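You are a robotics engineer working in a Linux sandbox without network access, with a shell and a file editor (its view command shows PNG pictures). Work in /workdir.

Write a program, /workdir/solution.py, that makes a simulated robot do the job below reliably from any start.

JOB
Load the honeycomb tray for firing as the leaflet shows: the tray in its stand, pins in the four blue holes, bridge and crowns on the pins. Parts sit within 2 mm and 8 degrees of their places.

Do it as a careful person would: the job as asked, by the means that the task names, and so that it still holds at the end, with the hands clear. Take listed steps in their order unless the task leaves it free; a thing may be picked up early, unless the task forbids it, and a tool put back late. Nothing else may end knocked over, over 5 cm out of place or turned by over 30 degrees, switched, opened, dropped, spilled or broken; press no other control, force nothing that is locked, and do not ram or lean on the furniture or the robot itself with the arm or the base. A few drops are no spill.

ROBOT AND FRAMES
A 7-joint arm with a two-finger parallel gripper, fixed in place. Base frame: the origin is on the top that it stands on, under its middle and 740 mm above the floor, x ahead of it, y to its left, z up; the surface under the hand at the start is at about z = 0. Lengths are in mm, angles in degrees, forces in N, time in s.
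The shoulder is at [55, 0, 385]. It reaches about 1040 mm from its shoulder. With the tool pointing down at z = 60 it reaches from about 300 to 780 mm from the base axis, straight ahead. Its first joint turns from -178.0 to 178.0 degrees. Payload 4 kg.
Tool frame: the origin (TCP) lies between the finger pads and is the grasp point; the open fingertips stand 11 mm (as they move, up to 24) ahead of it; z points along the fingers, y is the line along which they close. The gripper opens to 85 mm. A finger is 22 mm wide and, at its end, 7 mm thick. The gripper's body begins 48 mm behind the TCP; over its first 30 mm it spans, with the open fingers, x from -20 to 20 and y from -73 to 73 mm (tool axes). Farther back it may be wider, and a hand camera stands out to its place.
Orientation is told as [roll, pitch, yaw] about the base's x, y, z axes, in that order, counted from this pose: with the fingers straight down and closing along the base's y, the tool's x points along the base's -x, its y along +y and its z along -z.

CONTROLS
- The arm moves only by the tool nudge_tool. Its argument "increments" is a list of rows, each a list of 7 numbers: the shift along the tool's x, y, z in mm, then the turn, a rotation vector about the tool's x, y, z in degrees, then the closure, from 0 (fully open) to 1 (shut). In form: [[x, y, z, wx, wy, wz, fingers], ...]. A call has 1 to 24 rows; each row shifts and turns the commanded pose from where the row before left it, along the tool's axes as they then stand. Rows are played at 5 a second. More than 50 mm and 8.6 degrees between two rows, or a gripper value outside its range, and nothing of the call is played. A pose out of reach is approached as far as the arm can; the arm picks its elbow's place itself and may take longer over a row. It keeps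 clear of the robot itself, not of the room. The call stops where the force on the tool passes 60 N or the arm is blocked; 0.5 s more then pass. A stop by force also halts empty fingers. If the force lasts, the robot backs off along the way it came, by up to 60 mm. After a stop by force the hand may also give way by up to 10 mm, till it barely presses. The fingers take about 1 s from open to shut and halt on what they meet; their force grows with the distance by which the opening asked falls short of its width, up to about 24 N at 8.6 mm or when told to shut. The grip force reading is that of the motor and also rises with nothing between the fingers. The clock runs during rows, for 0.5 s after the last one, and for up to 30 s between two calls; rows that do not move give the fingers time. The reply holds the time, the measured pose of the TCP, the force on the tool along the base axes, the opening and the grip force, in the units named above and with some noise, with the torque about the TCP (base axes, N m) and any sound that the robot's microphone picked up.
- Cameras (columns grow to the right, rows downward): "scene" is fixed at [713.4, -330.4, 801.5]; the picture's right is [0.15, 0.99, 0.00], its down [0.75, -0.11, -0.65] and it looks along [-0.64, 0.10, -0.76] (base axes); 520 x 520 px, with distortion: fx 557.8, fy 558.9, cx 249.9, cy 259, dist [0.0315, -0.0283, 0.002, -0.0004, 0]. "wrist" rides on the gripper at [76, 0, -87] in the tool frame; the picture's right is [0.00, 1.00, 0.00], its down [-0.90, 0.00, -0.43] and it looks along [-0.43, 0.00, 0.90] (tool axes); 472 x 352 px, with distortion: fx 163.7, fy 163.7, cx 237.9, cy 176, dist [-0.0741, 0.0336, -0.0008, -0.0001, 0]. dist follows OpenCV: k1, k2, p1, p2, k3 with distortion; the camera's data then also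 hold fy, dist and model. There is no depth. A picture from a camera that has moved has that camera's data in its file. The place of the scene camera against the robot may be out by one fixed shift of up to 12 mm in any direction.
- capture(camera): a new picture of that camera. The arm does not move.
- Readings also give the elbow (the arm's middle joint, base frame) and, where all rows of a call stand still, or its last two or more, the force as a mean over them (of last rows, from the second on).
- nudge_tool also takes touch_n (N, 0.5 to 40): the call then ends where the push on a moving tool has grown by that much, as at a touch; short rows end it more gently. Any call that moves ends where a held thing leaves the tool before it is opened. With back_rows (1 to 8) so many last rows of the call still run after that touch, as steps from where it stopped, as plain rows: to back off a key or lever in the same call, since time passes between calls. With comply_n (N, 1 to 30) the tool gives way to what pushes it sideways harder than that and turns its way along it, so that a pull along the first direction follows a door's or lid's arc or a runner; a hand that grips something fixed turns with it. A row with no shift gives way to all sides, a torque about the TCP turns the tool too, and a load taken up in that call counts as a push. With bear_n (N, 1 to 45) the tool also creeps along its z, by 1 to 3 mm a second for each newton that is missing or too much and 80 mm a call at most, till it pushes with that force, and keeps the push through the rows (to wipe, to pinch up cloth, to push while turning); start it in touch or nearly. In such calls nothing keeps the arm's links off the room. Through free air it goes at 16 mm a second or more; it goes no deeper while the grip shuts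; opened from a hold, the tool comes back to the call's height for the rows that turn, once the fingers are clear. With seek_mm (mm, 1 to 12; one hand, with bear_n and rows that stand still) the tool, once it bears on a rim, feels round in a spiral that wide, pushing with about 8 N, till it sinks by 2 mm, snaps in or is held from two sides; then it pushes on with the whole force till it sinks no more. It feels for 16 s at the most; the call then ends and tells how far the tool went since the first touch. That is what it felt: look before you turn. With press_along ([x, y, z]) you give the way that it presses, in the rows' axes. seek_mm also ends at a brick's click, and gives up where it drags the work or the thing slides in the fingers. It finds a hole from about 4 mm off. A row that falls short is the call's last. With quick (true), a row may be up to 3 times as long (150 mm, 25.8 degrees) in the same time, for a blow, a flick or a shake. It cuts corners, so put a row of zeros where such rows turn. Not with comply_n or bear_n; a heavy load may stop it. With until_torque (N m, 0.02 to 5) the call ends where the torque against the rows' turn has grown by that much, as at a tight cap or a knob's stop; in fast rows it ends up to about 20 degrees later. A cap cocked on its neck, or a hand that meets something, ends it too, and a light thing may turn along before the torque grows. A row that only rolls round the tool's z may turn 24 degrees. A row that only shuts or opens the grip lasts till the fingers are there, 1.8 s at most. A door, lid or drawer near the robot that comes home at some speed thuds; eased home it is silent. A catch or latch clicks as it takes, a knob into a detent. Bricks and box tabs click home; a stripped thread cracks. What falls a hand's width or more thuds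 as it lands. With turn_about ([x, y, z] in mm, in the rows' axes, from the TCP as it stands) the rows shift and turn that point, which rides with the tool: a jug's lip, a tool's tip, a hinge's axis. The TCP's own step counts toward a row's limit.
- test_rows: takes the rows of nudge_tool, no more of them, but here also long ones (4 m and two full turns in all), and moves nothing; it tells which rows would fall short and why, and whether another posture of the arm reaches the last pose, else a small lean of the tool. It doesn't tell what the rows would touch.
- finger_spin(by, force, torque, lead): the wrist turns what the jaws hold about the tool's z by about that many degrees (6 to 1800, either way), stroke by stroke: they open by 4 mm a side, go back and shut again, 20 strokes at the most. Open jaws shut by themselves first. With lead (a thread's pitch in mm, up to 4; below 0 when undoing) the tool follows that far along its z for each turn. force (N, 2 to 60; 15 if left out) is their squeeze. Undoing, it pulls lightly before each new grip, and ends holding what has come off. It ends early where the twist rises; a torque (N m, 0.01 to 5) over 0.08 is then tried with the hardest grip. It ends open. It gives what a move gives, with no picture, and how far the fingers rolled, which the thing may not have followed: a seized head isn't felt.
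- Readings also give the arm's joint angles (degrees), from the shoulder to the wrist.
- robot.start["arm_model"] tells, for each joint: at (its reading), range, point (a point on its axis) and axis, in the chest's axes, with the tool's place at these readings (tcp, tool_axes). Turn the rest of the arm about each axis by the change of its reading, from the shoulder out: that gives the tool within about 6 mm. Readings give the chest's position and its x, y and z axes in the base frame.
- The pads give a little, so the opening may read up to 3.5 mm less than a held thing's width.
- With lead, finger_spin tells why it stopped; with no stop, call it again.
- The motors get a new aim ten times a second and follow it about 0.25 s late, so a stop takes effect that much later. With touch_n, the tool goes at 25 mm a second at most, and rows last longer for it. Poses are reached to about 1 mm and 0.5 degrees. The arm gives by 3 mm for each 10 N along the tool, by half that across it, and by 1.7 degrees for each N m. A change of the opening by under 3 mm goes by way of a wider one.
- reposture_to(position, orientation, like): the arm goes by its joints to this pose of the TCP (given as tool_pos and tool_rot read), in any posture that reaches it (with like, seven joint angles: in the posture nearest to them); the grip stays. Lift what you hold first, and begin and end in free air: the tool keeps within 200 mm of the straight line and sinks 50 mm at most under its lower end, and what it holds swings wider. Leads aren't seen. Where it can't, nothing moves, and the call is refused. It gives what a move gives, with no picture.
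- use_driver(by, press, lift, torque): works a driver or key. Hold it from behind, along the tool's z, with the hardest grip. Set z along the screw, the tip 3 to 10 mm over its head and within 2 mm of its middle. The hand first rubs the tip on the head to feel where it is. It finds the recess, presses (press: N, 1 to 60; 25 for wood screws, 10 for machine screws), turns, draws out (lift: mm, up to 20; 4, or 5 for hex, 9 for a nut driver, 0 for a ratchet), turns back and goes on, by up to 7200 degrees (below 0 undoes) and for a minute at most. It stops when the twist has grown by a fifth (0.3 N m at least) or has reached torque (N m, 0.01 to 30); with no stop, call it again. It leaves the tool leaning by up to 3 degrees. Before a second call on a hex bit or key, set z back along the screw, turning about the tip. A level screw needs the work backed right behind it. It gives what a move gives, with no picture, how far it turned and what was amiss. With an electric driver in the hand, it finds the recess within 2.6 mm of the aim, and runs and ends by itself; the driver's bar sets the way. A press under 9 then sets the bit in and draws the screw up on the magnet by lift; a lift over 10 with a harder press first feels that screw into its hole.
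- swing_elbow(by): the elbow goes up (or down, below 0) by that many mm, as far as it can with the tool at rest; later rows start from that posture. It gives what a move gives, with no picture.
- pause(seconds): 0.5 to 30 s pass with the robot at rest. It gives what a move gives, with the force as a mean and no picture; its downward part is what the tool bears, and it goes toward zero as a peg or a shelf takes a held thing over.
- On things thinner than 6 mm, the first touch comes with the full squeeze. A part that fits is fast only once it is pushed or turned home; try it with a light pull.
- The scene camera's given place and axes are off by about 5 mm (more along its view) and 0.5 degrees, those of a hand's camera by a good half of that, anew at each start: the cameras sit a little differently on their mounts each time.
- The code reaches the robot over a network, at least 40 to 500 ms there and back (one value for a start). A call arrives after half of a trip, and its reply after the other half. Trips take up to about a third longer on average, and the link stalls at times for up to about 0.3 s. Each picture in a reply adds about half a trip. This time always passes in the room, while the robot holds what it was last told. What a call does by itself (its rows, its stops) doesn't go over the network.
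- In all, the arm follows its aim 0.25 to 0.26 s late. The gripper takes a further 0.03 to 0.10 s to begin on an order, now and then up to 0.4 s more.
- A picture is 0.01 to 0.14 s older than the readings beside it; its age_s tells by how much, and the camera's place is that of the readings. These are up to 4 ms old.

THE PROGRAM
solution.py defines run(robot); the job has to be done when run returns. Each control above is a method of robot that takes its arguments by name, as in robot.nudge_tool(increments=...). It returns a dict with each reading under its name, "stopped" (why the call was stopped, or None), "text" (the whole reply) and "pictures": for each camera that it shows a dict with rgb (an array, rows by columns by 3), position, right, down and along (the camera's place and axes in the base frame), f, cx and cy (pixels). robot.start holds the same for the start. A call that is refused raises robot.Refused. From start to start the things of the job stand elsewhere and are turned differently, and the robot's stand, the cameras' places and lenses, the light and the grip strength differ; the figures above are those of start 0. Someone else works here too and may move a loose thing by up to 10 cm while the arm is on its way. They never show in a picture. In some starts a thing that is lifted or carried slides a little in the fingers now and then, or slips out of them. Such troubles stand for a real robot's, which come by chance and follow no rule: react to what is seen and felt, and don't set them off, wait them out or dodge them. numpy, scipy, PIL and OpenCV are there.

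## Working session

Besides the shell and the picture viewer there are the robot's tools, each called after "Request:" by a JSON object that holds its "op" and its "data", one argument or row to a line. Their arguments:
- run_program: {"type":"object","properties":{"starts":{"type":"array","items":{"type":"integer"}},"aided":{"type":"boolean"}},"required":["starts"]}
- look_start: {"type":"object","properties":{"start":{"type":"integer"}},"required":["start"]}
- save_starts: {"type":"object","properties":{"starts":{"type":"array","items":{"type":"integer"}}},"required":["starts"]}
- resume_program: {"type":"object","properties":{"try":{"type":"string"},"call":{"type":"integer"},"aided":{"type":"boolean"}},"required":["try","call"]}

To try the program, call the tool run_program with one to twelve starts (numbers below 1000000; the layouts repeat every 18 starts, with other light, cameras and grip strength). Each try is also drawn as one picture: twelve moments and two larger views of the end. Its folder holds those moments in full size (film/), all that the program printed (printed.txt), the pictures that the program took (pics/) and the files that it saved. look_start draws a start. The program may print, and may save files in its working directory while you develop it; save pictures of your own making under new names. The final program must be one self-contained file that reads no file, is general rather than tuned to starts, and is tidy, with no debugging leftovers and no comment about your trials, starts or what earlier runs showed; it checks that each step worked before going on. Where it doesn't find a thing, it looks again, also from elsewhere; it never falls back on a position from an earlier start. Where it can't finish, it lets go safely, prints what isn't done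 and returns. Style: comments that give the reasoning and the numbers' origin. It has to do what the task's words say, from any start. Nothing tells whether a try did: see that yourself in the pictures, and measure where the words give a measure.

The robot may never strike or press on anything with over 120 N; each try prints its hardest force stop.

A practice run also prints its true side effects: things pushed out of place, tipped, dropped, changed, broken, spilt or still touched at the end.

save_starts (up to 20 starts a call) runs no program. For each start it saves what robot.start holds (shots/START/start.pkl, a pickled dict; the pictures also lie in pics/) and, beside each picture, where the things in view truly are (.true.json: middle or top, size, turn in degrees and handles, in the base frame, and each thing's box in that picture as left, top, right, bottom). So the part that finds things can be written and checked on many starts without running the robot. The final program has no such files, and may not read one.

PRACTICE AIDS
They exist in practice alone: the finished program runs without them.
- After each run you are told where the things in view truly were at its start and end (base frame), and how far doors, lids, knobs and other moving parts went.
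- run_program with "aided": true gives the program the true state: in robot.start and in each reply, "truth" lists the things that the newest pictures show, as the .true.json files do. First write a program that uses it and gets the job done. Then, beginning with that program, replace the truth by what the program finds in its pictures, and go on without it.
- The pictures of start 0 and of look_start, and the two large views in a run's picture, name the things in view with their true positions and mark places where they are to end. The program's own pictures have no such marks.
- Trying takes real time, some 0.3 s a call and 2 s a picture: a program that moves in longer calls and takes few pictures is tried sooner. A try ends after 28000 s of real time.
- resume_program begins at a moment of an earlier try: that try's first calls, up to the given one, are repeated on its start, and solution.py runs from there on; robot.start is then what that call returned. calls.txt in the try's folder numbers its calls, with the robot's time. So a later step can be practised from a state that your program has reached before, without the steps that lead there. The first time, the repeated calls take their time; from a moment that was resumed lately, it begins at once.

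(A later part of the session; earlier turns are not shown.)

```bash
            elif kind is PIN:
                return Frame.level(part.pos, way)
            else:
                # At a lean of 15 degrees the fingers' other corner is only 2 mm below the rim.
                width = kind.length if kind is BRIDGE else TOOTH_HIGH
                in_hand = self.pick_flat(part.pos + TOOTH_HIGH / 2 * heading(way), way, 4.0, width)
                self.lay(in_hand, spot.pos, tool_axes(way + 180, 15))
        raise Retry(f"the {kind.name} could not be stood up")

    # ------------------------------------------------------------ pins and teeth

    def inspect(self):
        """Looks at the tray from above and notes what it still lacks. Unless the picture shows one
        more step done, a second one from another side may add to it."""
        filled, expected = np.zeros(len(BLUE_HOLES)), len(self.missing) - 1
        view = first = self.look_at_strip(0)
        sighting = Sighting(view, self.tray)
        if not sighting.good:
            self.seated = False
            raise Retry("the tray is no longer where it was")
        self.tray = Frame.level([*sighting.tray.pos[:2], self.tray.pos[2]], sighting.tray.yaw)
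        for again in (True, False):
            filled = np.maximum(filled, [2 if has_tooth(view, self.tray, hole) else has_pin(view, self.tray, hole)
                                         for hole in BLUE_HOLES])
            missing = [(kind, holes) for kind, holes in LOADS if filled[holes].min() < (1 if kind is PIN else 2)]
            if len(missing) <= expected or not filled.any():
                break
            if again:
                view = self.look(self.tray.pos, CLOSE + 10, self.board.yaw - 60)
        say("inspect", filled, self.seat.inner(self.tray.pos), wrap(self.tray.yaw - self.seat.yaw), sighting.miss)  #DBG
        if len(missing) <= expected:
            self.before[0] = first
        self.missing = missing

    def fetch(self, kind):
        """The next part of this kind, seen anew from straight above, and whether it is in its holder.
        Parts are taken in the holders' order, so one that is neither there nor loaded has fallen."""
        holders = self.holders[kind]
        number = sum(k is kind for k, _ in LOADS) - sum(k is kind for k, _ in self.missing)
        near = []
        if number < len(holders):
            holder = holders[number]
            view, plane = self.look(holder.pos, CLOSE, self.board.yaw), Frame.level(holder.pos)
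            if kind is PIN:
                seen = [Frame.level(top) for top in find_pin_tops(view, plane, 12.0)]
            else:
                seen = near = find_on_board(view, plane, 26.0, kind)
            for part in seen:
                say(kind.name, BF.inner(part.pos), part.pos - holder.pos, wrap(part.yaw - holder.yaw, 180))  #DBG
                askew = kind is BRIDGE and abs(wrap(part.yaw - holder.yaw, 180.0)) > 4
                if np.linalg.norm(part.pos - holder.pos) < 2.5 and not askew:
                    return part, True
        fallen = near[0] if near else self.find_fallen()
        if fallen:
            return self.recover(kind, fallen), False
        del holders[number:number + 1]
        self.find_holders()
        raise Retry(f"a {kind.name} was not found")

    def load_pin(self, hole):
        pin, in_holder = self.fetch(PIN)
        target, yaw = self.tray.outer(hole), self.easy(self.tray)
        if in_holder:
            # Fingertips 2 mm above the shoulder: on the pin's straight part, clear of socket and tray.
            axes = tool_axes(yaw)
            foot = self.pick(pin.pos - UP * PIN.length, pin.pos - UP * (PIN_STANDS - 2), axes, PIN.width, 9)
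            return self.put(foot, target, axes, PIN_FOOT)
        # The outline's middle lies 0.7 mm toward the thicker end. Held 12 mm from the foot, the pin
        # is 4.5 mm in its hole when the fingers' other corner meets the tray, and sinks the rest.
        foot = self.pick_flat(pin.outer([PIN.length / 2 + 0.7, 0, 0]), pin.yaw, 12.0, PIN.width)
        fingers = np.array([[x, y, 0] for x in range(-6, 25, 5) for y in (-13, -6, 6, 13)])
        choices = [tool_axes(yaw + change, 90 - FLAT) for change in (0, 45, -45, 90, -90)]
        axes = max(choices, key=lambda axes: min(self.margin(target + UP * 35, axes), 4,
                                                 self.gap(target + fingers @ axes.T, target[2])))
        self.put(foot, target, axes, 4.5)

    def load_tooth(self, kind, holes):
        tooth, in_holder = self.fetch(kind)
        target, yaw = self.tray.outer(holes.mean(0) + UP * PIN_STANDS), self.easy(self.tray)
        rim = np.array([*tooth.pos[:2], TOOTH_RIM if in_holder else BOARD_TOP])
        if in_holder:
            # Across the board a tooth is wider than its post. Close to the robot the arm cannot fold
            # enough for an upright hand, so it leans as little as needed. Only the lower half of a
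            # tooth has upright walls; the fingertips reach 3 mm below them.
            along = self.easy(tooth if kind is BRIDGE else self.board)
            lean = next((lean for lean in range(0, 20, 2) if self.margin(rim + UP * 20, tool_axes(along, lean)) > -5), 20)
            in_hand = self.pick(rim, rim - UP * 3, tool_axes(along, lean), CROWN.length, 6)
            return self.put(in_hand, target, tool_axes(yaw, lean), TOOTH_SINKS)
        # A crown's outline gives its yaw only to 10 degrees, but closing on its narrow sides squares it.
        in_hand = self.pick(rim, rim - UP * 1.5, tool_axes(self.easy(tooth)), kind.width, 8, slack=0.7, early=3.5)
        if kind is CROWN:
            yaw = self.easy(self.tray.moved(rotation=UP * 90))
        self.put(in_hand, target, tool_axes(yaw), TOOTH_SINKS)

    # ------------------------------------------------------------ the whole

    def step(self):
        """Does the first thing that is still to do; True if the tray is seen to be complete."""
        if not self.board:
            self.find_board()
        if not self.seated:
            self.load_tray()
        self.inspect()
        if not self.missing:
            return True
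        kind, holes = self.missing[0]
        if kind is PIN:
            self.load_pin(BLUE_HOLES[holes[0]])
        else:
            self.load_tooth(kind, BLUE_HOLES[holes])
        return False

    def run(self):
        """Steps on until all is done, or until so many steps in a row have brought no progress."""
        fewest, tries, reason = len(LOADS) + 1, 0, "a part does not stay in its place"
        while tries < TRIES:
            try:
                if self.step():
                    return
            except Retry as error:
                say("RETRY", error, self.hand.pos, BF.inner(self.hand.pos))  #DBG
                print("retry:", error)  #DBG
                reason = error
                self.let_go()
            left = len(self.missing) + (not self.seated)
            tries, fewest = (0, left) if left < fewest else (tries + 1, fewest)
        raise Trouble(reason)


def run(robot):
    robot = Spy(robot)  #DBG
    job = Job(robot)
    try:
        job.run()
    except (Trouble, robot.Refused) as error:
        left = ([] if job.seated else ["tray"]) + [kind.name for kind, _ in job.missing]
        print(f"Stopped: {error}. Not in place: {', '.join(left)}.")
    except Exception as e:  #DBG
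        import traceback; say(traceback.format_exc()); print("EXC", repr(e))  #DBG
    with contextlib.suppress(Retry, robot.Refused):
        job.let_go()
        job.hand.rise(2 * CARRY)
    pickle.dump(LOG, open("log.pkl", "wb")); pickle.dump(CALLS, open("calls.pkl", "wb"))  #DBG
E
dev/build.sh; cat > dev/t_state.py <<'E'
exec(open('/workdir/dev/lib.py').read())
def say(*a): pass
rows=[];tw=[]
for run in sorted(glob.glob('/workdir/runs/'+sys.argv[1])):
    r=run.split('/')[-1]; n=0; prev=None
    for v in load(r):
        if v.name not in('view_tray','look_at_strip'): continue
        if np.hypot(*BF.inner(v.camera.pos)[:2])>10: continue
        s=Sighting(v,Frame.level([145,-321.7,35],135)); tray=Frame.level([*s.tray.pos[:2],35],s.tray.yaw)
        plain=np.median(warmth(v.plan(tray,24.,.5)))
        out=[]
        for h in BLUE_HOLES:
            w=np.percentile(warmth(v.plan(tray.moved(h+UP*PIN_STANDS),(3.,3.5),.5)),15)-plain
            P=tray.outer(h)
            tooth=any(t['centre'][2]>48 and np.linalg.norm((P-t['centre'])[:2])<10.5 and t['centre'][2]<53 for t in v.state['truth'])
            pin=any('pin' in t['name'] and np.linalg.norm((P-t['centre'])[:2])<2.5 for t in v.state['truth'])
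            top=tray.moved(h+UP*PIN_STANDS); d=min([np.linalg.norm(p-top.pos) for p in find_pin_tops(v,top,9.)],default=99)
            rows.append((2 if tooth else int(pin),w,d))
        new=sorted([round(a) for a,_ in find_new(prev,v,Frame.level([145,-322,10],135),(76.,230.))],reverse=True) if prev else None
        prev=v
        tw.append((s.miss,len(s.holes))); print(r[-2:],new,end=' | ')
    print()
rows=np.array(rows)
for k in range(3):
    a=rows[rows[:,0]==k]; print(k,len(a),'warm',np.percentile(a[:,1],[0,1,50,99,100]),'d',np.percentile(a[:,2],[0,1,50,99,100]))
print(np.percentile(tw,[0,50,100],axis=0))
E
python3 dev/t_state.py '015_*'
```

```text
1331 solution.py
20 None | 20 [28, 10, 7, 7, 5, 4, 3, 2] | 20 [72, 35, 8, 6, 4, 4, 4, 4, 4, 3, 3, 2, 2] | 20 [35, 14, 10, 10, 6, 4, 4, 3, 3, 3, 3, 3, 2, 2] | 20 [126, 6, 2, 2] | 20 [63, 27, 20, 5, 4, 3, 3, 2] | 20 [47, 7, 3, 2] | 
21 None | 21 [33, 14, 4] | 21 [34, 4, 2] | 21 [31] | 21 [100, 6] | 21 [44, 2] | 21 [41] | 
22 None | 22 [24, 4, 3, 2, 2] | 22 [31, 5] | 22 [27] | 22 [83] | 22 [26] | 22 [31, 2] | 
23 None | 23 [22, 3, 2] | 23 [31, 15, 2] | 23 [29, 2] | 23 [82, 28] | 23 [42, 2] | 23 [29] | 
24 None | 24 [31, 6, 3, 2, 2, 2] | 24 [38, 4, 2] | 24 [24, 7, 6, 2] | 24 [80, 3, 2] | 24 [46, 2] | 24 [32, 19, 11, 9, 7, 5, 3, 2] | 
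25 None | 25 [31] | 25 [29, 10, 2] | 25 [28] | 25 [58] | 25 [39, 13, 5, 2] | 25 [32, 17] | 
26 None | 26 [28, 7, 7] | 26 [39] | 26 [28, 4, 4, 2, 2, 2, 2] | 26 [93] | 26 [39, 5] | 26 [37, 12, 4, 4, 3] | 
27 None | 27 [37, 6, 4, 4, 3, 3, 3, 2, 2, 2] | 27 [35, 5] | 27 [35, 5, 2, 2] | 27 [120, 13, 3] | 27 [51, 5, 3] | 27 [40, 5, 5, 4] | 
28 None | 28 [27, 3] | 28 [34] | 28 [30] | 28 [97, 3] | 28 [50, 5] | 28 [40, 2] | 
29 None | 29 [29, 2] | 29 [36, 7] | 29 [31, 2] | 29 [81, 3] | 29 [33] | 29 [38] | 
30 None | 30 [26, 20] | 30 [21, 7, 2] | 30 [22, 6] | 30 [75, 3, 2] | 30 [33] | 30 [27] | 
31 None | 31 [31, 3, 3, 3, 2] | 31 [34] | 31 [33, 3, 2] | 31 [104] | 31 [47] | 31 [37, 5, 2] | 
0 72 warm [-0.8  -0.78 -0.64 -0.52 -0.52] d [ 7.72 72.53 99.   99.   99.  ]
1 156 warm [-0.3  -0.26 -0.21 -0.19 -0.18] d [0.02 0.04 0.32 0.63 0.65]
2 108 warm [-0.09 -0.08 -0.06 -0.05 -0.05] d [ 2.67  7.89 99.   99.   99.  ]
[[ 0.08 54.  ]
 [ 0.15 61.  ]
 [ 0.23 64.  ]]
```

```bash
cd /workdir; ls; ls dev; cat dev/build.sh; wc -l dev/p*.py solution.py; cat dev/p1.py
```

```text
dev
dev_bak1
dev_bak2
pics
runs
shots
solution.py
start0
base0.py
build.sh
collect.py
dbg.py
lib.py
mont.py
n_find.py
p0.py
p1.py
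p2.py
p3.py
plot.py
t_bias.py
t_coarse.py
t_fallen.py
t_find.py
t_pin.py
t_pose.py
t_pose2.py
t_sight.py
t_small.py
t_state.py
t_steps.py
v0.py
x_data.py
x_drop.py
x_gauge.py
x_touch.py
#!/bin/bash
# build.sh [final]
cd /workdir
if [ "$1" = final ]; then cat dev/p0.py dev/p1.py dev/p2.py dev/p3.py | grep -v '#DBG' > solution.py
else cat dev/p0.py dev/p1.py dev/p2.py dev/dbg.py dev/p3.py > solution.py; fi
python3 -m py_compile solution.py && wc -l solution.py; rm -rf __pycache__
     0 dev/p0.py
   213 dev/p1.py
   446 dev/p2.py
   647 dev/p3.py
    17 dev/plot.py
  1331 solution.py
  2654 total
import collections
import contextlib
import itertools

import cv2
import numpy as np
from scipy.optimize import least_squares
from scipy.spatial.transform import Rotation

UP = np.array([0.0, 0.0, 1.0])
FINGERS_DOWN = np.diag([-1.0, 1.0, -1.0])      # the tool's axes at tool_rot = 0
STILL = [0.0] * 6
FULL_OPENING = 85.0
WRIST_BACK = 309.0      # TCP to the wrist's centre, from the arm model
WRIST_RANGE = (268.0, 700.0)    # from the shoulder: 243 with the elbow at its stop, 730 stretched
FINGER_HALF, FINGER_THICK = 11.0, 7.0


class Trouble(Exception):
    """A step that cannot be finished."""


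class Retry(Exception):
    """A try at a step that went wrong in a way that another try may mend."""


def turn(vector):
    return Rotation.from_rotvec(vector, degrees=True).as_matrix()


def turn_of(matrix):
    return Rotation.from_matrix(matrix).as_rotvec(degrees=True)


def heading(degrees):
    return np.array([np.cos(np.radians(degrees)), np.sin(np.radians(degrees)), 0.0])


def bearing(vector):
    return float(np.degrees(np.arctan2(vector[1], vector[0])))


def wrap(degrees, period=360.0):
    return (degrees + period / 2) % period - period / 2


def unit(vector):
    return vector / np.linalg.norm(vector)


def tilt_to(axis):
    """The shortest turn (a rotation vector) that takes the vertical to this axis."""
    normal = np.cross(UP, axis)
    size = np.linalg.norm(normal)
    return normal / max(size, 1e-9) * np.degrees(np.arctan2(size, axis[2]))


def tool_axes(yaw, lean=0.0):
    """Fingers down at this yaw, leant about the closing line toward the camera's side."""
    return turn(UP * yaw) @ turn([0, -lean, 0]) @ FINGERS_DOWN


def split_axes(axes):
    """A tool orientation as (yaw, tilt): first the yaw, then the tilt about a level axis."""
    tilt = tilt_to(-axes[:, 2])
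    return bearing(-(turn(-tilt) @ axes)[:, 0]), tilt


def tip_reach(opening):
    """How far the fingertips stand ahead of the TCP: they swing on 57 mm links, 11 mm when open."""
    return np.sqrt(57.15 ** 2 - (opening / 2 - 5.6) ** 2) - 33.0


def fingertip(opening, offset=0.0):
    """In the tool's frame, a point on the line midway between the fingertips' edges."""
    return np.array([offset, 0.0, tip_reach(opening)])


class Hand:
    """Moves the tool to poses given in the base frame."""

    def __init__(self, robot):
        self.robot = robot
        self.state = robot.start
        self.closure, self.holding = 0.0, False
        model = robot.start["arm_model"]
        first, second = np.array(model["point"][:2]) + robot.start["chest position"]
        self.shoulder = np.array([first[0], first[1], second[2]])

    @property
    def pos(self):
        return np.array(self.state["tool_pos"], float)

    @property
    def axes(self):
        rot = Rotation.from_euler("xyz", self.state["tool_rot"], degrees=True)
        return rot.as_matrix() @ FINGERS_DOWN

    @property
    def width(self):
        return self.state["gripper_width"]

    def easy_yaw(self, pos):
        """The yaw at which the last joint is in the middle of its range: camera outward."""
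        return bearing(pos - self.shoulder) + 180.0

    def twist(self, pos, axes):
        return wrap(split_axes(axes)[0] - self.easy_yaw(pos))

    def room(self, pos, axes):
        """How far the wrist is from where the arm is folded or stretched to its limit."""
        distance = np.linalg.norm(pos - WRIST_BACK * axes[:, 2] - self.shoulder)
        return min(distance - WRIST_RANGE[0], WRIST_RANGE[1] - distance)

    def is_empty(self):
        """Fingers with nothing between them reach the opening that they are asked for."""
        return self.width < FULL_OPENING * (1 - self.closure) + 1.5

    def play(self, rows, **options):
        """Plays rows of [shift, turn] with the present closure; False if the call was stopped."""
        rows = [[float(v) for v in row] + [self.closure] for row in rows]
        for first in range(0, len(rows), 24):
            self.state = self.robot.nudge_tool(increments=rows[first:first + 24], **options)
            stopped = self.state["stopped"] or ""
            if "left the tool" in stopped or self.holding and self.is_empty():
                self.holding = False
                raise Retry("it slipped out of the fingers")
            if stopped:
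                return False
        return True

    def rows_to(self, poses, step):
        """Rows through the poses. Yaw and tilt change separately, and the yaw goes the way
        round that the last joint allows."""
        rows, pos, axes = [], self.pos, self.axes
        for goal, goal_axes in poses:
            start, (yaw, tilt), tilt_end = pos, split_axes(axes), split_axes(goal_axes)[1]
            swing = (self.twist(goal, goal_axes) - self.twist(pos, axes)
                     + wrap(self.easy_yaw(goal) - self.easy_yaw(pos)))
            count = int(max(np.linalg.norm(goal - start) / step,
                            np.hypot(swing, np.linalg.norm(tilt_end - tilt)) / 7.5)) + 1
            for share in np.arange(1, count + 1) / count:
                new_pos = start + share * (goal - start)
                new_axes = turn(tilt + share * (tilt_end - tilt)) @ tool_axes(yaw + share * swing)
                rows.append([*axes.T @ (new_pos - pos), *turn_of(axes.T @ new_axes)])
                pos, axes = new_pos, new_axes
        return rows

    def move(self, *poses, step=30.0):
        """Free travel; the last, still row lets the arm settle before it is read."""
        if not self.play(self.rows_to(poses, step) + [STILL]):
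            raise Retry(f"the arm was stopped on its way ({self.state['stopped']})")
        # At the edge of its reach the arm lays its elbow over to one side, and would leave it there.
        if abs(self.state["joint angles"][2]) > 40 and self.room(self.pos, self.axes) > 0:
            say("   elbow", self.state["joint angles"], self.state["elbow"])  #DBG
            self.state = self.robot.swing_elbow(by=400)
            say("   elbow", self.state["joint angles"], self.state["elbow"])  #DBG

    def shift(self, vector, step, **options):
        """A short straight move in whole millimetres, the arm's own steps. Told to give way only
        at 30 N, the arm keeps its line to 0.3 mm instead of 1 mm."""
        vector = np.round(vector)
        count = int(np.linalg.norm(vector) / step) + 1
        return self.play([[*self.axes.T @ vector / count, 0, 0, 0]] * count, comply_n=30, **options)

    def lower(self, height, step=1.5):
        """Down to this height of the TCP; True if it touched something first. 4 N is well above
        the force reading's noise, and at 1.5 mm a row the late stop adds about 6 N."""
        return not self.shift(UP * (height - self.pos[2]), step, touch_n=4)

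    def rise(self, height):
        if self.pos[2] < height - 1:
            self.shift(UP * (height - self.pos[2]), 12.0)

    def lift(self, height):
        """Rises with a new load. No part weighs 4 N: such a pull means that the fingers have
        caught something fixed as well."""
        start = self.pos[2]
        if not self.shift(UP * 12, 4.0, touch_n=4):
            self.lower(start)
            raise Retry("it does not come free")
        self.rise(height)

    def settle(self, point, target, axes, within):
        """Brings a point that rides with the tool over the target. The arm moves in whole
        millimetres and half degrees; half degrees, on the lever from the TCP to the point,
        make up the fractions."""
        for _ in range(4):
            pos, now = self.pos, self.axes
            askew = turn_of(axes @ now.T)
            if np.linalg.norm((target - pos - now @ point)[:2]) < within and abs(askew).max() < 0.9:
                return
            options = []
            for extra in itertools.product((-0.5, 0, 0.5), (-0.5, 0, 0.5), (0,)):
                rotation = np.round(2 * askew) / 2 + extra
                rest = (target - pos - turn(rotation) @ now @ point) * [1, 1, 0]
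                cost = np.linalg.norm(rest - np.round(rest)) + 0.2 * np.linalg.norm(rotation - askew)
                options.append((cost, [*now.T @ np.round(rest), *now.T @ rotation]))
            row = min(options)[1]
            if not np.any(row):
                return
            self.play([row, STILL], comply_n=30)

    def open(self, opening):
        self.closure, self.holding = float(np.clip(1 - opening / FULL_OPENING, 0, 1)), False
        self.play([STILL])

    def take(self, width, squeeze, slack=1.2):
        """Closes on a thing of this width, asking for so many millimetres less."""
        self.open(width - squeeze)
        if self.is_empty() or abs(self.width - width) > slack:
            raise Retry(f"the fingers closed to {self.width} mm instead of {width} mm")
        self.holding = True
```

```bash
cd /workdir; sed -n 1,330p dev/p2.py
```

```text
# ---------------------------------------------------------------- the things, in mm
# Sizes are the parts' own, measured in close pictures of them and of the leaflet.

BOARD_HALF = (200.0, 75.0)
BOARD_TOP = 6.0
STAND_RADIUS = 46.0
POCKET_HALF, POCKET_CUT = 28.7, 7.2     # the stand's pocket; two corners on its +y side are cut
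POCKET_MID = 24.7                       # height of the middle of the pocket's wall
POCKET_FLOOR = 22.0
TRAY_HALF, TRAY_CUT, TRAY_THICK = 28.0, 7.0, 13.0
PITCH = 6.0
HOLES = np.array([[x, y, 0.0] for y in np.arange(-21, 22, PITCH) for x in np.arange(-21, 22, PITCH)])
BLUE_HOLES = np.array([[9.0, 15, 0], [-9, 15, 0], [15, -15, 0], [-15, -15, 0]])

# A "tooth" is a crown or the bridge. A crown's length lies across the board, on its post and on
# its pin; the bridge's lies along it.
Kind = collections.namedtuple("Kind", "name length width")
PIN, CROWN, BRIDGE = Kind("pin", 25.0, 4.8), Kind("crown", 9.6, 8.0), Kind("bridge", 26.0, 9.8)
PIN_FOOT = 7.5                          # the narrow end, which goes into a hole
PIN_STANDS = PIN.length - PIN_FOOT      # above the tray
PIN_TOP = 32.0                          # of a pin in its socket
TOOTH_HIGH = 9.0
TOOTH_RIM = 14.0                        # lower edge of a tooth on its posts
TOOTH_SINKS = 6.0                       # how far a pin reaches up into a tooth

# The leaflet's steps after the tray, each with its blue holes: four pins, the bridge on the close
# pair by the cut corners, and a crown on each of the others.
LOADS = [(PIN, [0]), (PIN, [1]), (PIN, [2]), (PIN, [3]), (BRIDGE, [0, 1]), (CROWN, [2]), (CROWN, [3])]


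# ---------------------------------------------------------------- pictures

class Frame:
    """A position and three axes (columns)."""

    def __init__(self, pos, axes):
        self.pos, self.axes = np.array(pos, float), axes

    @classmethod
    def level(cls, pos, yaw=0.0):
        return cls(pos, turn(UP * yaw))

    @property
    def yaw(self):
        return bearing(self.axes[:, 0])

    def outer(self, points):
        return self.pos + np.asarray(points) @ self.axes.T

    def inner(self, points):
        return (np.asarray(points) - self.pos) @ self.axes

    def times(self, other):
        return Frame(self.outer(other.pos), self.axes @ other.axes)

    def inverse(self):
        return Frame(-self.pos @ self.axes, self.axes.T)

    def moved(self, shift=(0, 0, 0), rotation=(0, 0, 0)):
        """Shifted and turned along its own axes."""
        return Frame(self.outer(shift), self.axes @ turn(rotation))


def camera_of(picture):
    axes = np.column_stack([picture["right"], picture["down"], picture["along"]])
    return Frame(picture["position"], Rotation.from_matrix(axes).as_matrix())


def grid(half, step):
    """Points of a plane, row by row, round its origin; half is a number or (x, y)."""
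    xs, ys = (np.arange(-h + step / 2, h, step) for h in np.broadcast_to(half, 2))
    x, y = np.meshgrid(xs, ys)
    return np.dstack([x, y, np.zeros_like(x)])


class View:
    """A picture, its lens and its camera's place."""

    def __init__(self, picture, camera=None, tool=None):
        self.rgb = picture["rgb"].astype(np.float32)
        self.camera, self.tool = camera or camera_of(picture), tool
        self.focal = np.array([picture["f"], picture.get("fy", picture["f"])])
        self.centre = np.array([picture["cx"], picture["cy"]])
        self.dist = picture.get("dist", np.zeros(5))

    def pixels(self, points, camera=None):
        local = (camera or self.camera).inner(points)
        depth = np.maximum(local[..., 2], 1.0)
        x, y = local[..., 0] / depth, local[..., 1] / depth
        k1, k2, p1, p2, k3 = self.dist
        r = np.minimum(x * x + y * y, 5.0)          # the lens polynomial holds only in the picture
        gain = 1 + r * (k1 + r * (k2 + r * k3))
        bent = [x * gain + 2 * p1 * x * y + p2 * (r + 2 * x * x),
                y * gain + p1 * (r + 2 * y * y) + 2 * p2 * x * y]
        return np.stack(bent, -1) * self.focal + self.centre

    def colours(self, points):
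        at = self.pixels(points).astype(np.float32)
        return np.maximum(cv2.remap(self.rgb, at[..., 0], at[..., 1], cv2.INTER_CUBIC), 0)

    def plan(self, frame, half, step):
        """The picture laid flat on the frame's xy plane, to scale."""
        return self.colours(frame.outer(grid(half, step)))


def blur(image, sigma):
    return cv2.GaussianBlur(image.astype(np.float32), (0, 0), sigma)


def light(rgb):
    """Brightness as a logarithm, so that differences do not depend on the exposure."""
    return np.log(rgb.mean(-1) + 8)


def warmth(rgb):
    """Yellow against blue, as a logarithm: a colour cast only adds a constant."""
    return np.log(rgb[..., :2].mean(-1) + 8) - np.log(rgb[..., 2] + 8)


def peak(score):
    return np.unravel_index(np.argmax(score), score.shape)


def correlate(image, pattern, least):
    """Normalised correlation that fades where the image varies by less than 'least'."""
    pattern = (pattern - pattern.mean()) / pattern.std() / pattern.size
    flat = np.full_like(pattern, 1 / pattern.size)
    match, mean, square = (cv2.matchTemplate(a, b, cv2.TM_CCORR)
                           for a, b in ((image, pattern), (image, flat), (image * image, flat)))
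    return match / np.sqrt(np.maximum(square - mean * mean, 0) + least ** 2)


def find_board(view, around, half, yaws, step):
    """The board is a rectangle bluer than the table along all four of its edges.
    Gives its frame and the share of its outline that shows this."""
    best = (-np.inf, None)
    along, across = (round(h / step) for h in BOARD_HALF)
    gap = max(1, round(3 / step))
    for yaw in yaws:
        frame = Frame.level([*around[:2], BOARD_TOP], yaw)
        warm = blur(warmth(view.plan(frame, half, step)), 0.7 * gap)
        # 0.1 is about half the step in warmth from board to table; tanh keeps stronger edges,
        # of other things, from counting for more
        rise_x = np.tanh((np.roll(warm, -gap, 1) - np.roll(warm, gap, 1)) / 0.1)
        rise_y = np.tanh((np.roll(warm, -gap, 0) - np.roll(warm, gap, 0)) / 0.1)
        ends, sides = cv2.blur(rise_x, (1, 2 * across + 1)), cv2.blur(rise_y, (2 * along + 1, 1))
        score = (np.roll(ends, -along, 1) - np.roll(ends, along, 1)
                 + np.roll(sides, -across, 0) - np.roll(sides, across, 0)) / 4
        score[:across] = score[-across:] = score[:, :along] = score[:, -along:] = -1
        at = peak(score)
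        if score[at] > best[0]:
            best = (score[at], frame.moved(grid(half, step)[at]))
    return best[1], best[0]


def find_leaflet(view, board):
    """The leaflet's foot is the nearest long straight edge beyond which the table turns paper
    white. Gives a frame on that edge whose y points away from the board, or None."""
    found, half, step = [], (160.0, 330.0), 2.0
    for yaw in board.yaw + np.r_[np.arange(-30, 31, 1.5), np.arange(150, 211, 1.5)]:
        frame = Frame.level([*board.pos[:2], 0], yaw)
        rgb = view.plan(frame, half, step)
        blue = np.log(rgb[..., 2] + 8)
        rise = np.clip((blue[3:] - blue[:-3]) / 0.15, -1, 1) * (rgb[:-3].mean(-1) > 35)
        score, ys = rise.mean(1), grid(half, step)[1:-2, 0, 1]
        score[ys < BOARD_HALF[1] + 15] = 0
        found += [(score[i], ys[i], frame) for i in np.flatnonzero(score > 0.45)]
    if not found:
        return None
    top = max(score for score, _, _ in found)
    nearest = min(y for score, y, _ in found if score > 0.75 * top)
    _, y, frame = max((f for f in found if f[1] < nearest + 8), key=lambda f: f[0])
    return frame.moved([0, y, 0])


def spot_tray(view, around, half, allowed):
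    """The tray in a picture from afar, where only its rim and blue holes show: the best fit of
    its pattern, in brightness and warmth, among the allowed places, and how good it is (to 1)."""
    fine, step, inner = 0.25, 2.0, TRAY_HALF - 1
    x, y, _ = np.moveaxis(grid(inner, fine), -1, 0)
    hole = (abs(x % PITCH - 3) < 1.85) & (abs(y % PITCH - 3) < 1.85) & (abs(x) < 24) & (abs(y) < 24)
    blue = np.any([(abs(x - bx) < 3) & (abs(y - by) < 3) for bx, by, _ in BLUE_HOLES], 0)
    size, best = round(2 * inner / step), (-np.inf, None)
    bright, warm = (cv2.resize(blur(layer, 2 / fine), (size, size), interpolation=cv2.INTER_AREA)
                    for layer in (1.0 - (hole | blue), 1.0 - blue))
    for yaw in range(0, 360, 10):
        frame = Frame.level([*around[:2], TRAY_THICK + 3], yaw)
        rgb, middles = view.plan(frame, half, step), frame.outer(grid(half - inner + step / 2, step))
        score = (correlate(blur(np.log(rgb[..., 0] + 8), 0.7), bright, 0.04)
                 + correlate(blur(warmth(rgb), 0.7), warm, 0.02)) / 2 * allowed(middles)
        at = peak(score)
        if score[at] > best[0]:
            best = (score[at], middles[at])
    return best[1], best[0]


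def see_holes(view, tray):
    """The holes that show, and their pixels. Each hole's offset is the phase of the darkness
    in its cell; darkness is clipped so that lit and unlit hole walls count alike."""
    step, cell = 0.25, 24
    red = view.plan(tray, 27.0, step)[..., 0]
    top = blur(cv2.dilate(red, np.ones((cell + 1, cell + 1))), 10)
    dark = np.clip(1 - red / (top + 1), 0.1, 0.5)[12:-12, 12:-12]
    cells = dark.reshape(8, cell, 8, cell).transpose(0, 2, 1, 3).reshape(64, cell, cell)
    wave = np.exp(2j * np.pi * np.arange(-3 + step / 2, 3, step) / PITCH) / cell
    phases = np.column_stack([cells.mean(1) @ wave, cells.mean(2) @ wave])
    shows = abs(phases).min(1) > 0.02
    offsets = np.column_stack([np.angle(phases) * PITCH / (2 * np.pi), np.zeros(64)])
    return HOLES[shows], view.pixels(tray.outer((HOLES + offsets)[shows]))


def fit_pose(view, frame, points, pixels):
    """The frame, moved so that these of its points fall on these pixels, and the median miss."""
    fit = least_squares(lambda x: (view.pixels(frame.moved(x[:3], x[3:]).outer(points)) - pixels).ravel(),
                        np.zeros(6), loss="soft_l1", f_scale=0.3, max_nfev=40)
    return frame.moved(fit.x[:3], fit.x[3:]), np.median(abs(fit.fun))


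class Sighting:
    """The tray's full pose from one close picture and a guess good to 2 mm, with the holes that
    gave it. A good fit misses them by about 0.15 px."""

    def __init__(self, view, tray):
        self.view, self.tray, self.miss = view, tray, np.inf
        for _ in range(4):
            self.holes, self.pixels = see_holes(view, self.tray)
            if len(self.holes) < 30:
                self.miss = np.inf
                break
            self.tray, self.miss = fit_pose(view, self.tray, self.holes, self.pixels)
        self.good = self.miss < 0.4


def spots(level, step, radius, least):
    """The cells where the level peaks and tops all of a ring round it by 'least', best first."""
    size = round(radius / step)
    ring = cv2.circle(np.zeros((2 * size + 1,) * 2, np.uint8), (size, size), size, 1)
    lead = level - cv2.dilate(level, ring)
    cells = np.argwhere((lead > least) & (level == cv2.dilate(level, np.ones((size + 1,) * 2))))
    return sorted(map(tuple, cells), key=lambda cell: -lead[cell])


def sight_tray(view, plane, half):
    """The tray near this frame, at any yaw and tilt, or None. Its blue holes are cool spots in
    warm surroundings, and their trapezium fits only one way round."""
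    step, model = 0.5, np.column_stack([BLUE_HOLES[:, :2], np.ones(4)])
    cool = -blur(warmth(view.plan(plane, half, step)), 1.5 / step)
    marks = [grid(half, step)[cell] for cell in spots(cool, step, 7.5, 0.08)[:6]]
    sightings = []
    for four in map(np.array, itertools.permutations(marks, 4)):
        affine = np.linalg.lstsq(model, four, rcond=None)[0]
        left, scales, right = np.linalg.svd(affine[:2, :2])
        if (abs(model @ affine - four).max() > 1.5 or np.linalg.det(affine[:2, :2]) < 0
                or scales[0] > 1.5 or scales[1] < 0.55):
            continue
        flat = plane.moved(affine[2], UP * bearing((left @ right)[0]))
        # a flat thing tilted toward or away from the camera looks much alike: try both
        for tilt in (0, 25, -25):
            guess = flat.moved(rotation=tilt * np.array([*left[:, 0], 0]))
            guess = fit_pose(view, guess, BLUE_HOLES, view.pixels(plane.outer(four)))[0]
            sightings.append(Sighting(view, guess))
    return min((s for s in sightings if s.good), key=lambda s: s.miss, default=None)


def pocket_outline():
    """Points along the pocket's walls, clear of the corners, and the outward normal at each."""
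    h, c = POCKET_HALF, POCKET_HALF - POCKET_CUT
    corners = np.array([[-h, -h, 0], [h, -h, 0], [h, c, 0], [c, h, 0], [-c, h, 0], [-h, c, 0]])
    points, normals = [], []
    for start, end in zip(corners, np.roll(corners, -1, 0)):
        way, length = unit(end - start), np.linalg.norm(end - start)
        for distance in np.linspace(2.5, length - 2.5, max(6, int(length / 2.5))):
            points.append(start + way * distance)
            normals.append(np.cross(way, UP))
    return np.array(points), np.array(normals)


def fit_pocket(view, guess):
    """Seen from above its middle, the pocket's walls are thin dark lines. Gives the pocket's
    level frame, +y toward the cut corners, or None."""
    points, normals = pocket_outline()
    step, half, best = 0.5, 44.0, (-np.inf, None)
    pattern = np.zeros((128, 128), np.float32)
    for column, row, _ in np.round((points + 32) / step - 0.5).astype(int):
        pattern[row, column] = 1
    pattern = blur(pattern, 1.5)
    for yaw in (quarter + small for quarter in (0, 90, 180, 270) for small in (-3, 0, 3)):
        frame = guess.moved(rotation=UP * yaw)
        image = light(view.plan(frame, half, step))
        lines = cv2.morphologyEx(image, cv2.MORPH_BLACKHAT, np.ones((9, 9)))
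        score = cv2.matchTemplate(np.minimum(lines, 0.25), pattern, cv2.TM_CCOEFF_NORMED)
        row, col = peak(score)
        if score[row, col] > best[0]:
            best = (score[row, col], frame.moved([col * step + 32 - half, row * step + 32 - half, 0]))
    pocket, across = best[1], np.arange(-3.0, 3.01, 0.1)
    for _ in range(3):
        profiles = blur(light(view.colours(pocket.outer(
            points[:, None] + normals[:, None] * across[:, None]))), (0.01))
        profiles = cv2.blur(profiles, (5, 1))
        depth = np.minimum(profiles[:, :-24], profiles[:, 24:]) - profiles[:, 12:-12]
        offset, strength = across[12:-12][depth.argmax(1)], depth.max(1)
        use = strength > 0.06
        if use.sum() < 0.45 * len(points):
            return None
        # unknowns: shift, turn (radians) and the walls' common offset, which takes up depth errors
        design = np.column_stack([normals[:, :2], np.cross(points, normals)[:, 2], np.ones(len(points))])
        x = least_squares(lambda x: (design @ x - offset)[use], np.zeros(4), loss="cauchy", f_scale=0.2).x
        pocket = pocket.moved([x[0], x[1], 0], UP * np.degrees(x[2]))
    pocket.info = (best[0], use.mean(), x[3], np.median(abs(design @ x - offset)[use]))  #DBG
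    return pocket if np.median(abs(design @ x - offset)[use]) < 0.3 else None


def calibrate(nominal, groups):
    """Fits the hand camera's mount to groups of sightings in which the tray lay still. Gives the
    mount, the tray's last pose, and whether all agree. Errors are scaled by what is usual: 0.5 px for a hole, 0.17 mm for a reading
    of the tool, and for the mount 0.3 degrees, 2.5 mm sideways and 4 mm along its view."""
    sightings = [(number, s) for number, group in enumerate(groups) for s in group]
    first_jitter = 6 + 6 * len(groups)

    def unpack(x):
        frames = [nominal] + [group[-1].tray for group in groups]
        return [frame.moved(d[:3], d[3:]) for frame, d in zip(frames, x[:first_jitter].reshape(-1, 6))]

    def errors(x):
        mount, *trays = unpack(x)
        parts = [x[:3] / [2.5, 2.5, 4.0], x[3:6] / 0.3, x[first_jitter:] / 0.17]
        for (number, s), jitter in zip(sightings, x[first_jitter:].reshape(-1, 3)):
            camera = Frame(s.view.tool.pos + jitter, s.view.tool.axes).times(mount)
```

```bash
cd /workdir; sed -n 330,446p dev/p2.py; cat dev/dbg.py; cat dev/lib.py
```

```text
            camera = Frame(s.view.tool.pos + jitter, s.view.tool.axes).times(mount)
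            parts.append((s.view.pixels(trays[number].outer(s.holes), camera) - s.pixels).ravel() / 0.5)
        return np.concatenate(parts)

    fit = least_squares(errors, np.zeros(first_jitter + 3 * len(sightings)), method="lm")
    mount, *trays = unpack(fit.x)
    last = fit.fun[-sightings[-1][1].pixels.size:]
    agrees = np.abs(fit.x[first_jitter:]).max() < 0.8 and np.median(abs(last)) < 1.0
    return mount, trays[-1], agrees


def weighted_middle(weight, points):
    return np.tensordot(weight, points, 2) / weight.sum()


def find_pin_tops(view, frame, half):
    """The tops of upright pins in the frame's plane. In blue light such a top is a small spot,
    brighter than the holder or the yellow tray 4.5 mm round it."""
    step, tops = 0.25, []
    points, blue = frame.outer(grid(half, step)), view.plan(frame, half, step)[..., 2]
    for row, col in spots(blur(np.log(blue + 8), 0.7 / step), step, 4.5, 0.2):
        near = np.s_[max(row - 12, 0):row + 13, max(col - 12, 0):col + 13]
        top = weighted_middle(np.maximum(blue[near] - 0.75 * blue[near].max(), 0), points[near])
        if all(np.linalg.norm(top - other) > 8 for other in tops):      # else a glint on its side
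            tops.append(top)
    return tops


def has_pin(view, tray, hole):
    """Whether a pin's top shows over this hole. A pin leans by up to 1.5 mm in its hole."""
    top = tray.moved(hole + UP * PIN_STANDS)
    return any(np.linalg.norm(pin - top.pos) < 2.5 for pin in find_pin_tops(view, top, 9.0))


def has_tooth(view, tray, hole):
    """Whether a tooth hides the pin in this hole. Porcelain is about 0.05 less warm than the
    tray; a bare pin or a blue hole is 0.2 less."""
    plain = np.median(warmth(view.plan(tray, 24.0, 0.5)))
    over = warmth(view.plan(tray.moved(hole + UP * PIN_STANDS), (3.0, 3.5), 0.5))
    return np.percentile(over, 15) > plain - 0.12


def find_shapes(level, frame, half, step, least):
    """The patches of a plan in which the level tops 'least', if they lie whole within it. Gives
    for each its frame (x along its length), its length, its width and its level summed over it."""
    points, shapes = grid(half, step), []
    count, labels, stats, _ = cv2.connectedComponentsWithStats((level > least).astype(np.uint8))
    for label in range(1, count):
        left, top, wide, high, area = stats[label]
        if min(left, top, level.shape[1] - left - wide, level.shape[0] - top - high) < 1 or area * step ** 2 < 12:
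            continue
        inside = labels == label
        # The outline runs at about half the patch's own level, however bright that is.
        weight = np.clip(level / np.percentile(level[inside], 75), 0.3, 0.6) - 0.3
        weight *= cv2.dilate(inside.astype(np.uint8), np.ones((5, 5)))
        middle = weighted_middle(weight, points)
        spread = (points - middle)[..., :2]
        sizes, ways = np.linalg.eigh(weighted_middle(weight, spread[..., None] * spread[..., None, :]))
        width, length = np.sqrt(13 * sizes)              # 12 for a rectangle, 16 for an ellipse
        yaw = wrap(bearing(ways[:, 1]), 180.0)
        shapes.append((frame.moved(middle, UP * yaw), length, width, level[inside].sum() * step ** 2))
    return shapes


def find_on_board(view, frame, half, kind):
    """Frames of the teeth or lying pins of this kind whose middles are in the frame's plane. Against
    the blue-grey board porcelain is yellow, and a pin is bright in blue. Both measures are linear
    in the colours, so that blur does not shift the outline."""
    step = 0.25
    rgb = view.plan(frame, half, step)
    rgb /= np.median(rgb.reshape(-1, 3), 0)
    level, least = (rgb[..., 2] - 1, 0.3) if kind is PIN else (rgb[..., :2].mean(-1) - rgb[..., 2], 0.15)
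    return [part for part, length, width, _ in find_shapes(blur(level, 0.5 / step), frame, half, step, least)
            if abs(length - kind.length) < 4.5 and abs(width - kind.width) < 3]


def find_new(before, after, frame, half):
    """What has turned brighter or warmer between two pictures from one place, as (amount, frame).
    Blurring by 2 mm first takes out the tray's holes, which shift a little between pictures."""
    step = 0.5
    old, new = (blur(np.log(view.plan(frame, half, step) + 8), 2 / step) for view in (before, after))
    gain = new - old - np.median(new - old, (0, 1))
    level = np.maximum(gain.max(-1), 1.5 * (gain[..., 0] - gain[..., 2]))
    return [(amount, part) for part, _, _, amount in find_shapes(level, frame, half, step, 0.12)]


def pin_way(view, pin):
    """The bearing of a lying pin's foot. 7 mm from the middle, that end is 3 mm wide, the other 4.3."""
    ends = [view.plan(pin.moved([x, 0, 0]), (1.5, 3.5), 0.25)[..., 2].mean() for x in (7.5, -7.5)]
    return pin.yaw + 180.0 * np.argmin(ends)


def tooth_way(view, tooth, kind, any_way):
    """The bearing from a lying tooth's cusps to its rim, or None if it stands upright. From above,
    an upright tooth has grooves all round its middle, a lying one a single notch between its cusps,
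    and one on its cusps a dark hollow; any way suits that, as long as it is across a bridge."""
    step = 0.25
    units = [tooth.moved([x, 0, 3]) for x in ((9, -9) if kind is BRIDGE else (0,))]
    turns = np.array([90, 270]) if kind is BRIDGE else np.arange(0, 360, 5)
    points = grid(6.0, step)
    radius = np.linalg.norm(points, axis=-1)
    top = np.mean([light(view.plan(unit_, 6.0, step)) for unit_ in units], 0)
    hollow = top[abs(radius - 3.25) < 0.25].mean() - top[radius < 1.5].mean()
    dark = cv2.morphologyEx(top, cv2.MORPH_BLACKHAT, cv2.getStructuringElement(cv2.MORPH_ELLIPSE, (15, 15)))
    grooves = min(dark[(radius < 3) & (points @ heading(side) > 0.8)].mean() for side in range(0, 360, 15))
    say("   stance hollow", hollow, "grooves", 100 * grooves)  #DBG
    if hollow > 0.3:
        return min(tooth.yaw + turns, key=lambda way: abs(wrap(way - any_way)))
    if grooves > 0.007:
        return None

    def notch(angle):
        strip = np.mean([light(view.plan(unit_.moved(2.9 * heading(angle), UP * angle), (1.25, 2.625), step))
                         for unit_ in units], 0)
        return cv2.morphologyEx(strip, cv2.MORPH_BLACKHAT, np.ones((15, 1)))[6:-6].mean()

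    return tooth.yaw + max(turns, key=notch) + 180.0
import pickle, sys  #DBG
LOG = []  #DBG
BF = Frame.level([145, -322, 0], 135)  #DBG
_OUT = []  #DBG
def say(*a):  #DBG
    def f(x):  #DBG
        if isinstance(x, (float, np.floating)): return "%.2f" % x  #DBG
        if isinstance(x, (np.ndarray, list, tuple)): return "[" + " ".join(f(v) for v in x) + "]"  #DBG
        return str(x)  #DBG
    if not _OUT: _OUT.append(open("say.txt", "w"))  #DBG
    print(*map(f, a), file=_OUT[0], flush=True)  #DBG
CALLS = []  #DBG
class Spy:  #DBG
    def __init__(self, robot):  #DBG
        self._r, self.start, self.Refused = robot, robot.start, robot.Refused  #DBG
    def __getattr__(self, name):  #DBG
        def call(**k):  #DBG
            r = getattr(self._r, name)(**k)  #DBG
            CALLS.append((name, k, {a: b for a, b in r.items() if a != "pictures"}))  #DBG
            keys = ("time:", "tool_", "contact_f", "mean f", "moment", "gripper_w", "finger_f", "joint", "elbow", "chest")  #DBG
            extra = [l for l in r["text"].split("\n") if l and not l.startswith(keys)]  #DBG
            extra = [l for l in extra if not l.startswith("stopped in row")]  #DBG
            if name != "capture" and (extra or r["stopped"] and "as much as was asked" not in r["stopped"]): say("  !", len(CALLS), (r["stopped"] or "").split(";")[0], *extra)  #DBG
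            return r  #DBG
        return call  #DBG
import pickle,json,time,sys,glob
exec(open('/workdir/dev/p1.py').read()+open('/workdir/dev/p2.py').read())
exec(open('/workdir/dev/mont.py').read())
np.set_printoptions(precision=2,suppress=True,linewidth=170)
BF=Frame.level([145,-322,0],135)
def u8(a,g=1.3,txt=None):
    i=np.ascontiguousarray(np.clip(a[...,::-1]*g,0,255).astype('u1'))
    if txt: cv2.putText(i,txt,(3,14),0,0.45,(0,255,255),1)
    return i
def load(run):
    out=[]
    for name,pic,st,mp,ma in pickle.load(open(glob.glob(f'/workdir/runs/{run}')[0]+'/log.pkl','rb')):
        T=Frame(st['tool_pos'],Rotation.from_euler('xyz',st['tool_rot'],degrees=True).as_matrix()@FINGERS_DOWN)
        v=View(pic,T.times(Frame(mp,ma)),T); v.name,v.state,v.pic=name,st,pic
        out.append(v)
    return out
def calls(run,a,b):
    C=pickle.load(open(glob.glob(f'/workdir/runs/{run}')[0]+'/calls.pkl','rb'))
    for i,(n,k,r) in enumerate(C,1):
        if a<=i<=b:
            if n=='capture': print(i,'capture'); continue
            inc=np.array(k.get('increments',[[0]*7]))
            print(i,r['time'],len(inc),'c%.2f'%inc[-1,6],[x for x in k if x!='increments'],r['tool_pos'],'F',r['contact_force'],'w',r['gripper_width'],r['finger_force'],(r['stopped'] or '')[:48])
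```

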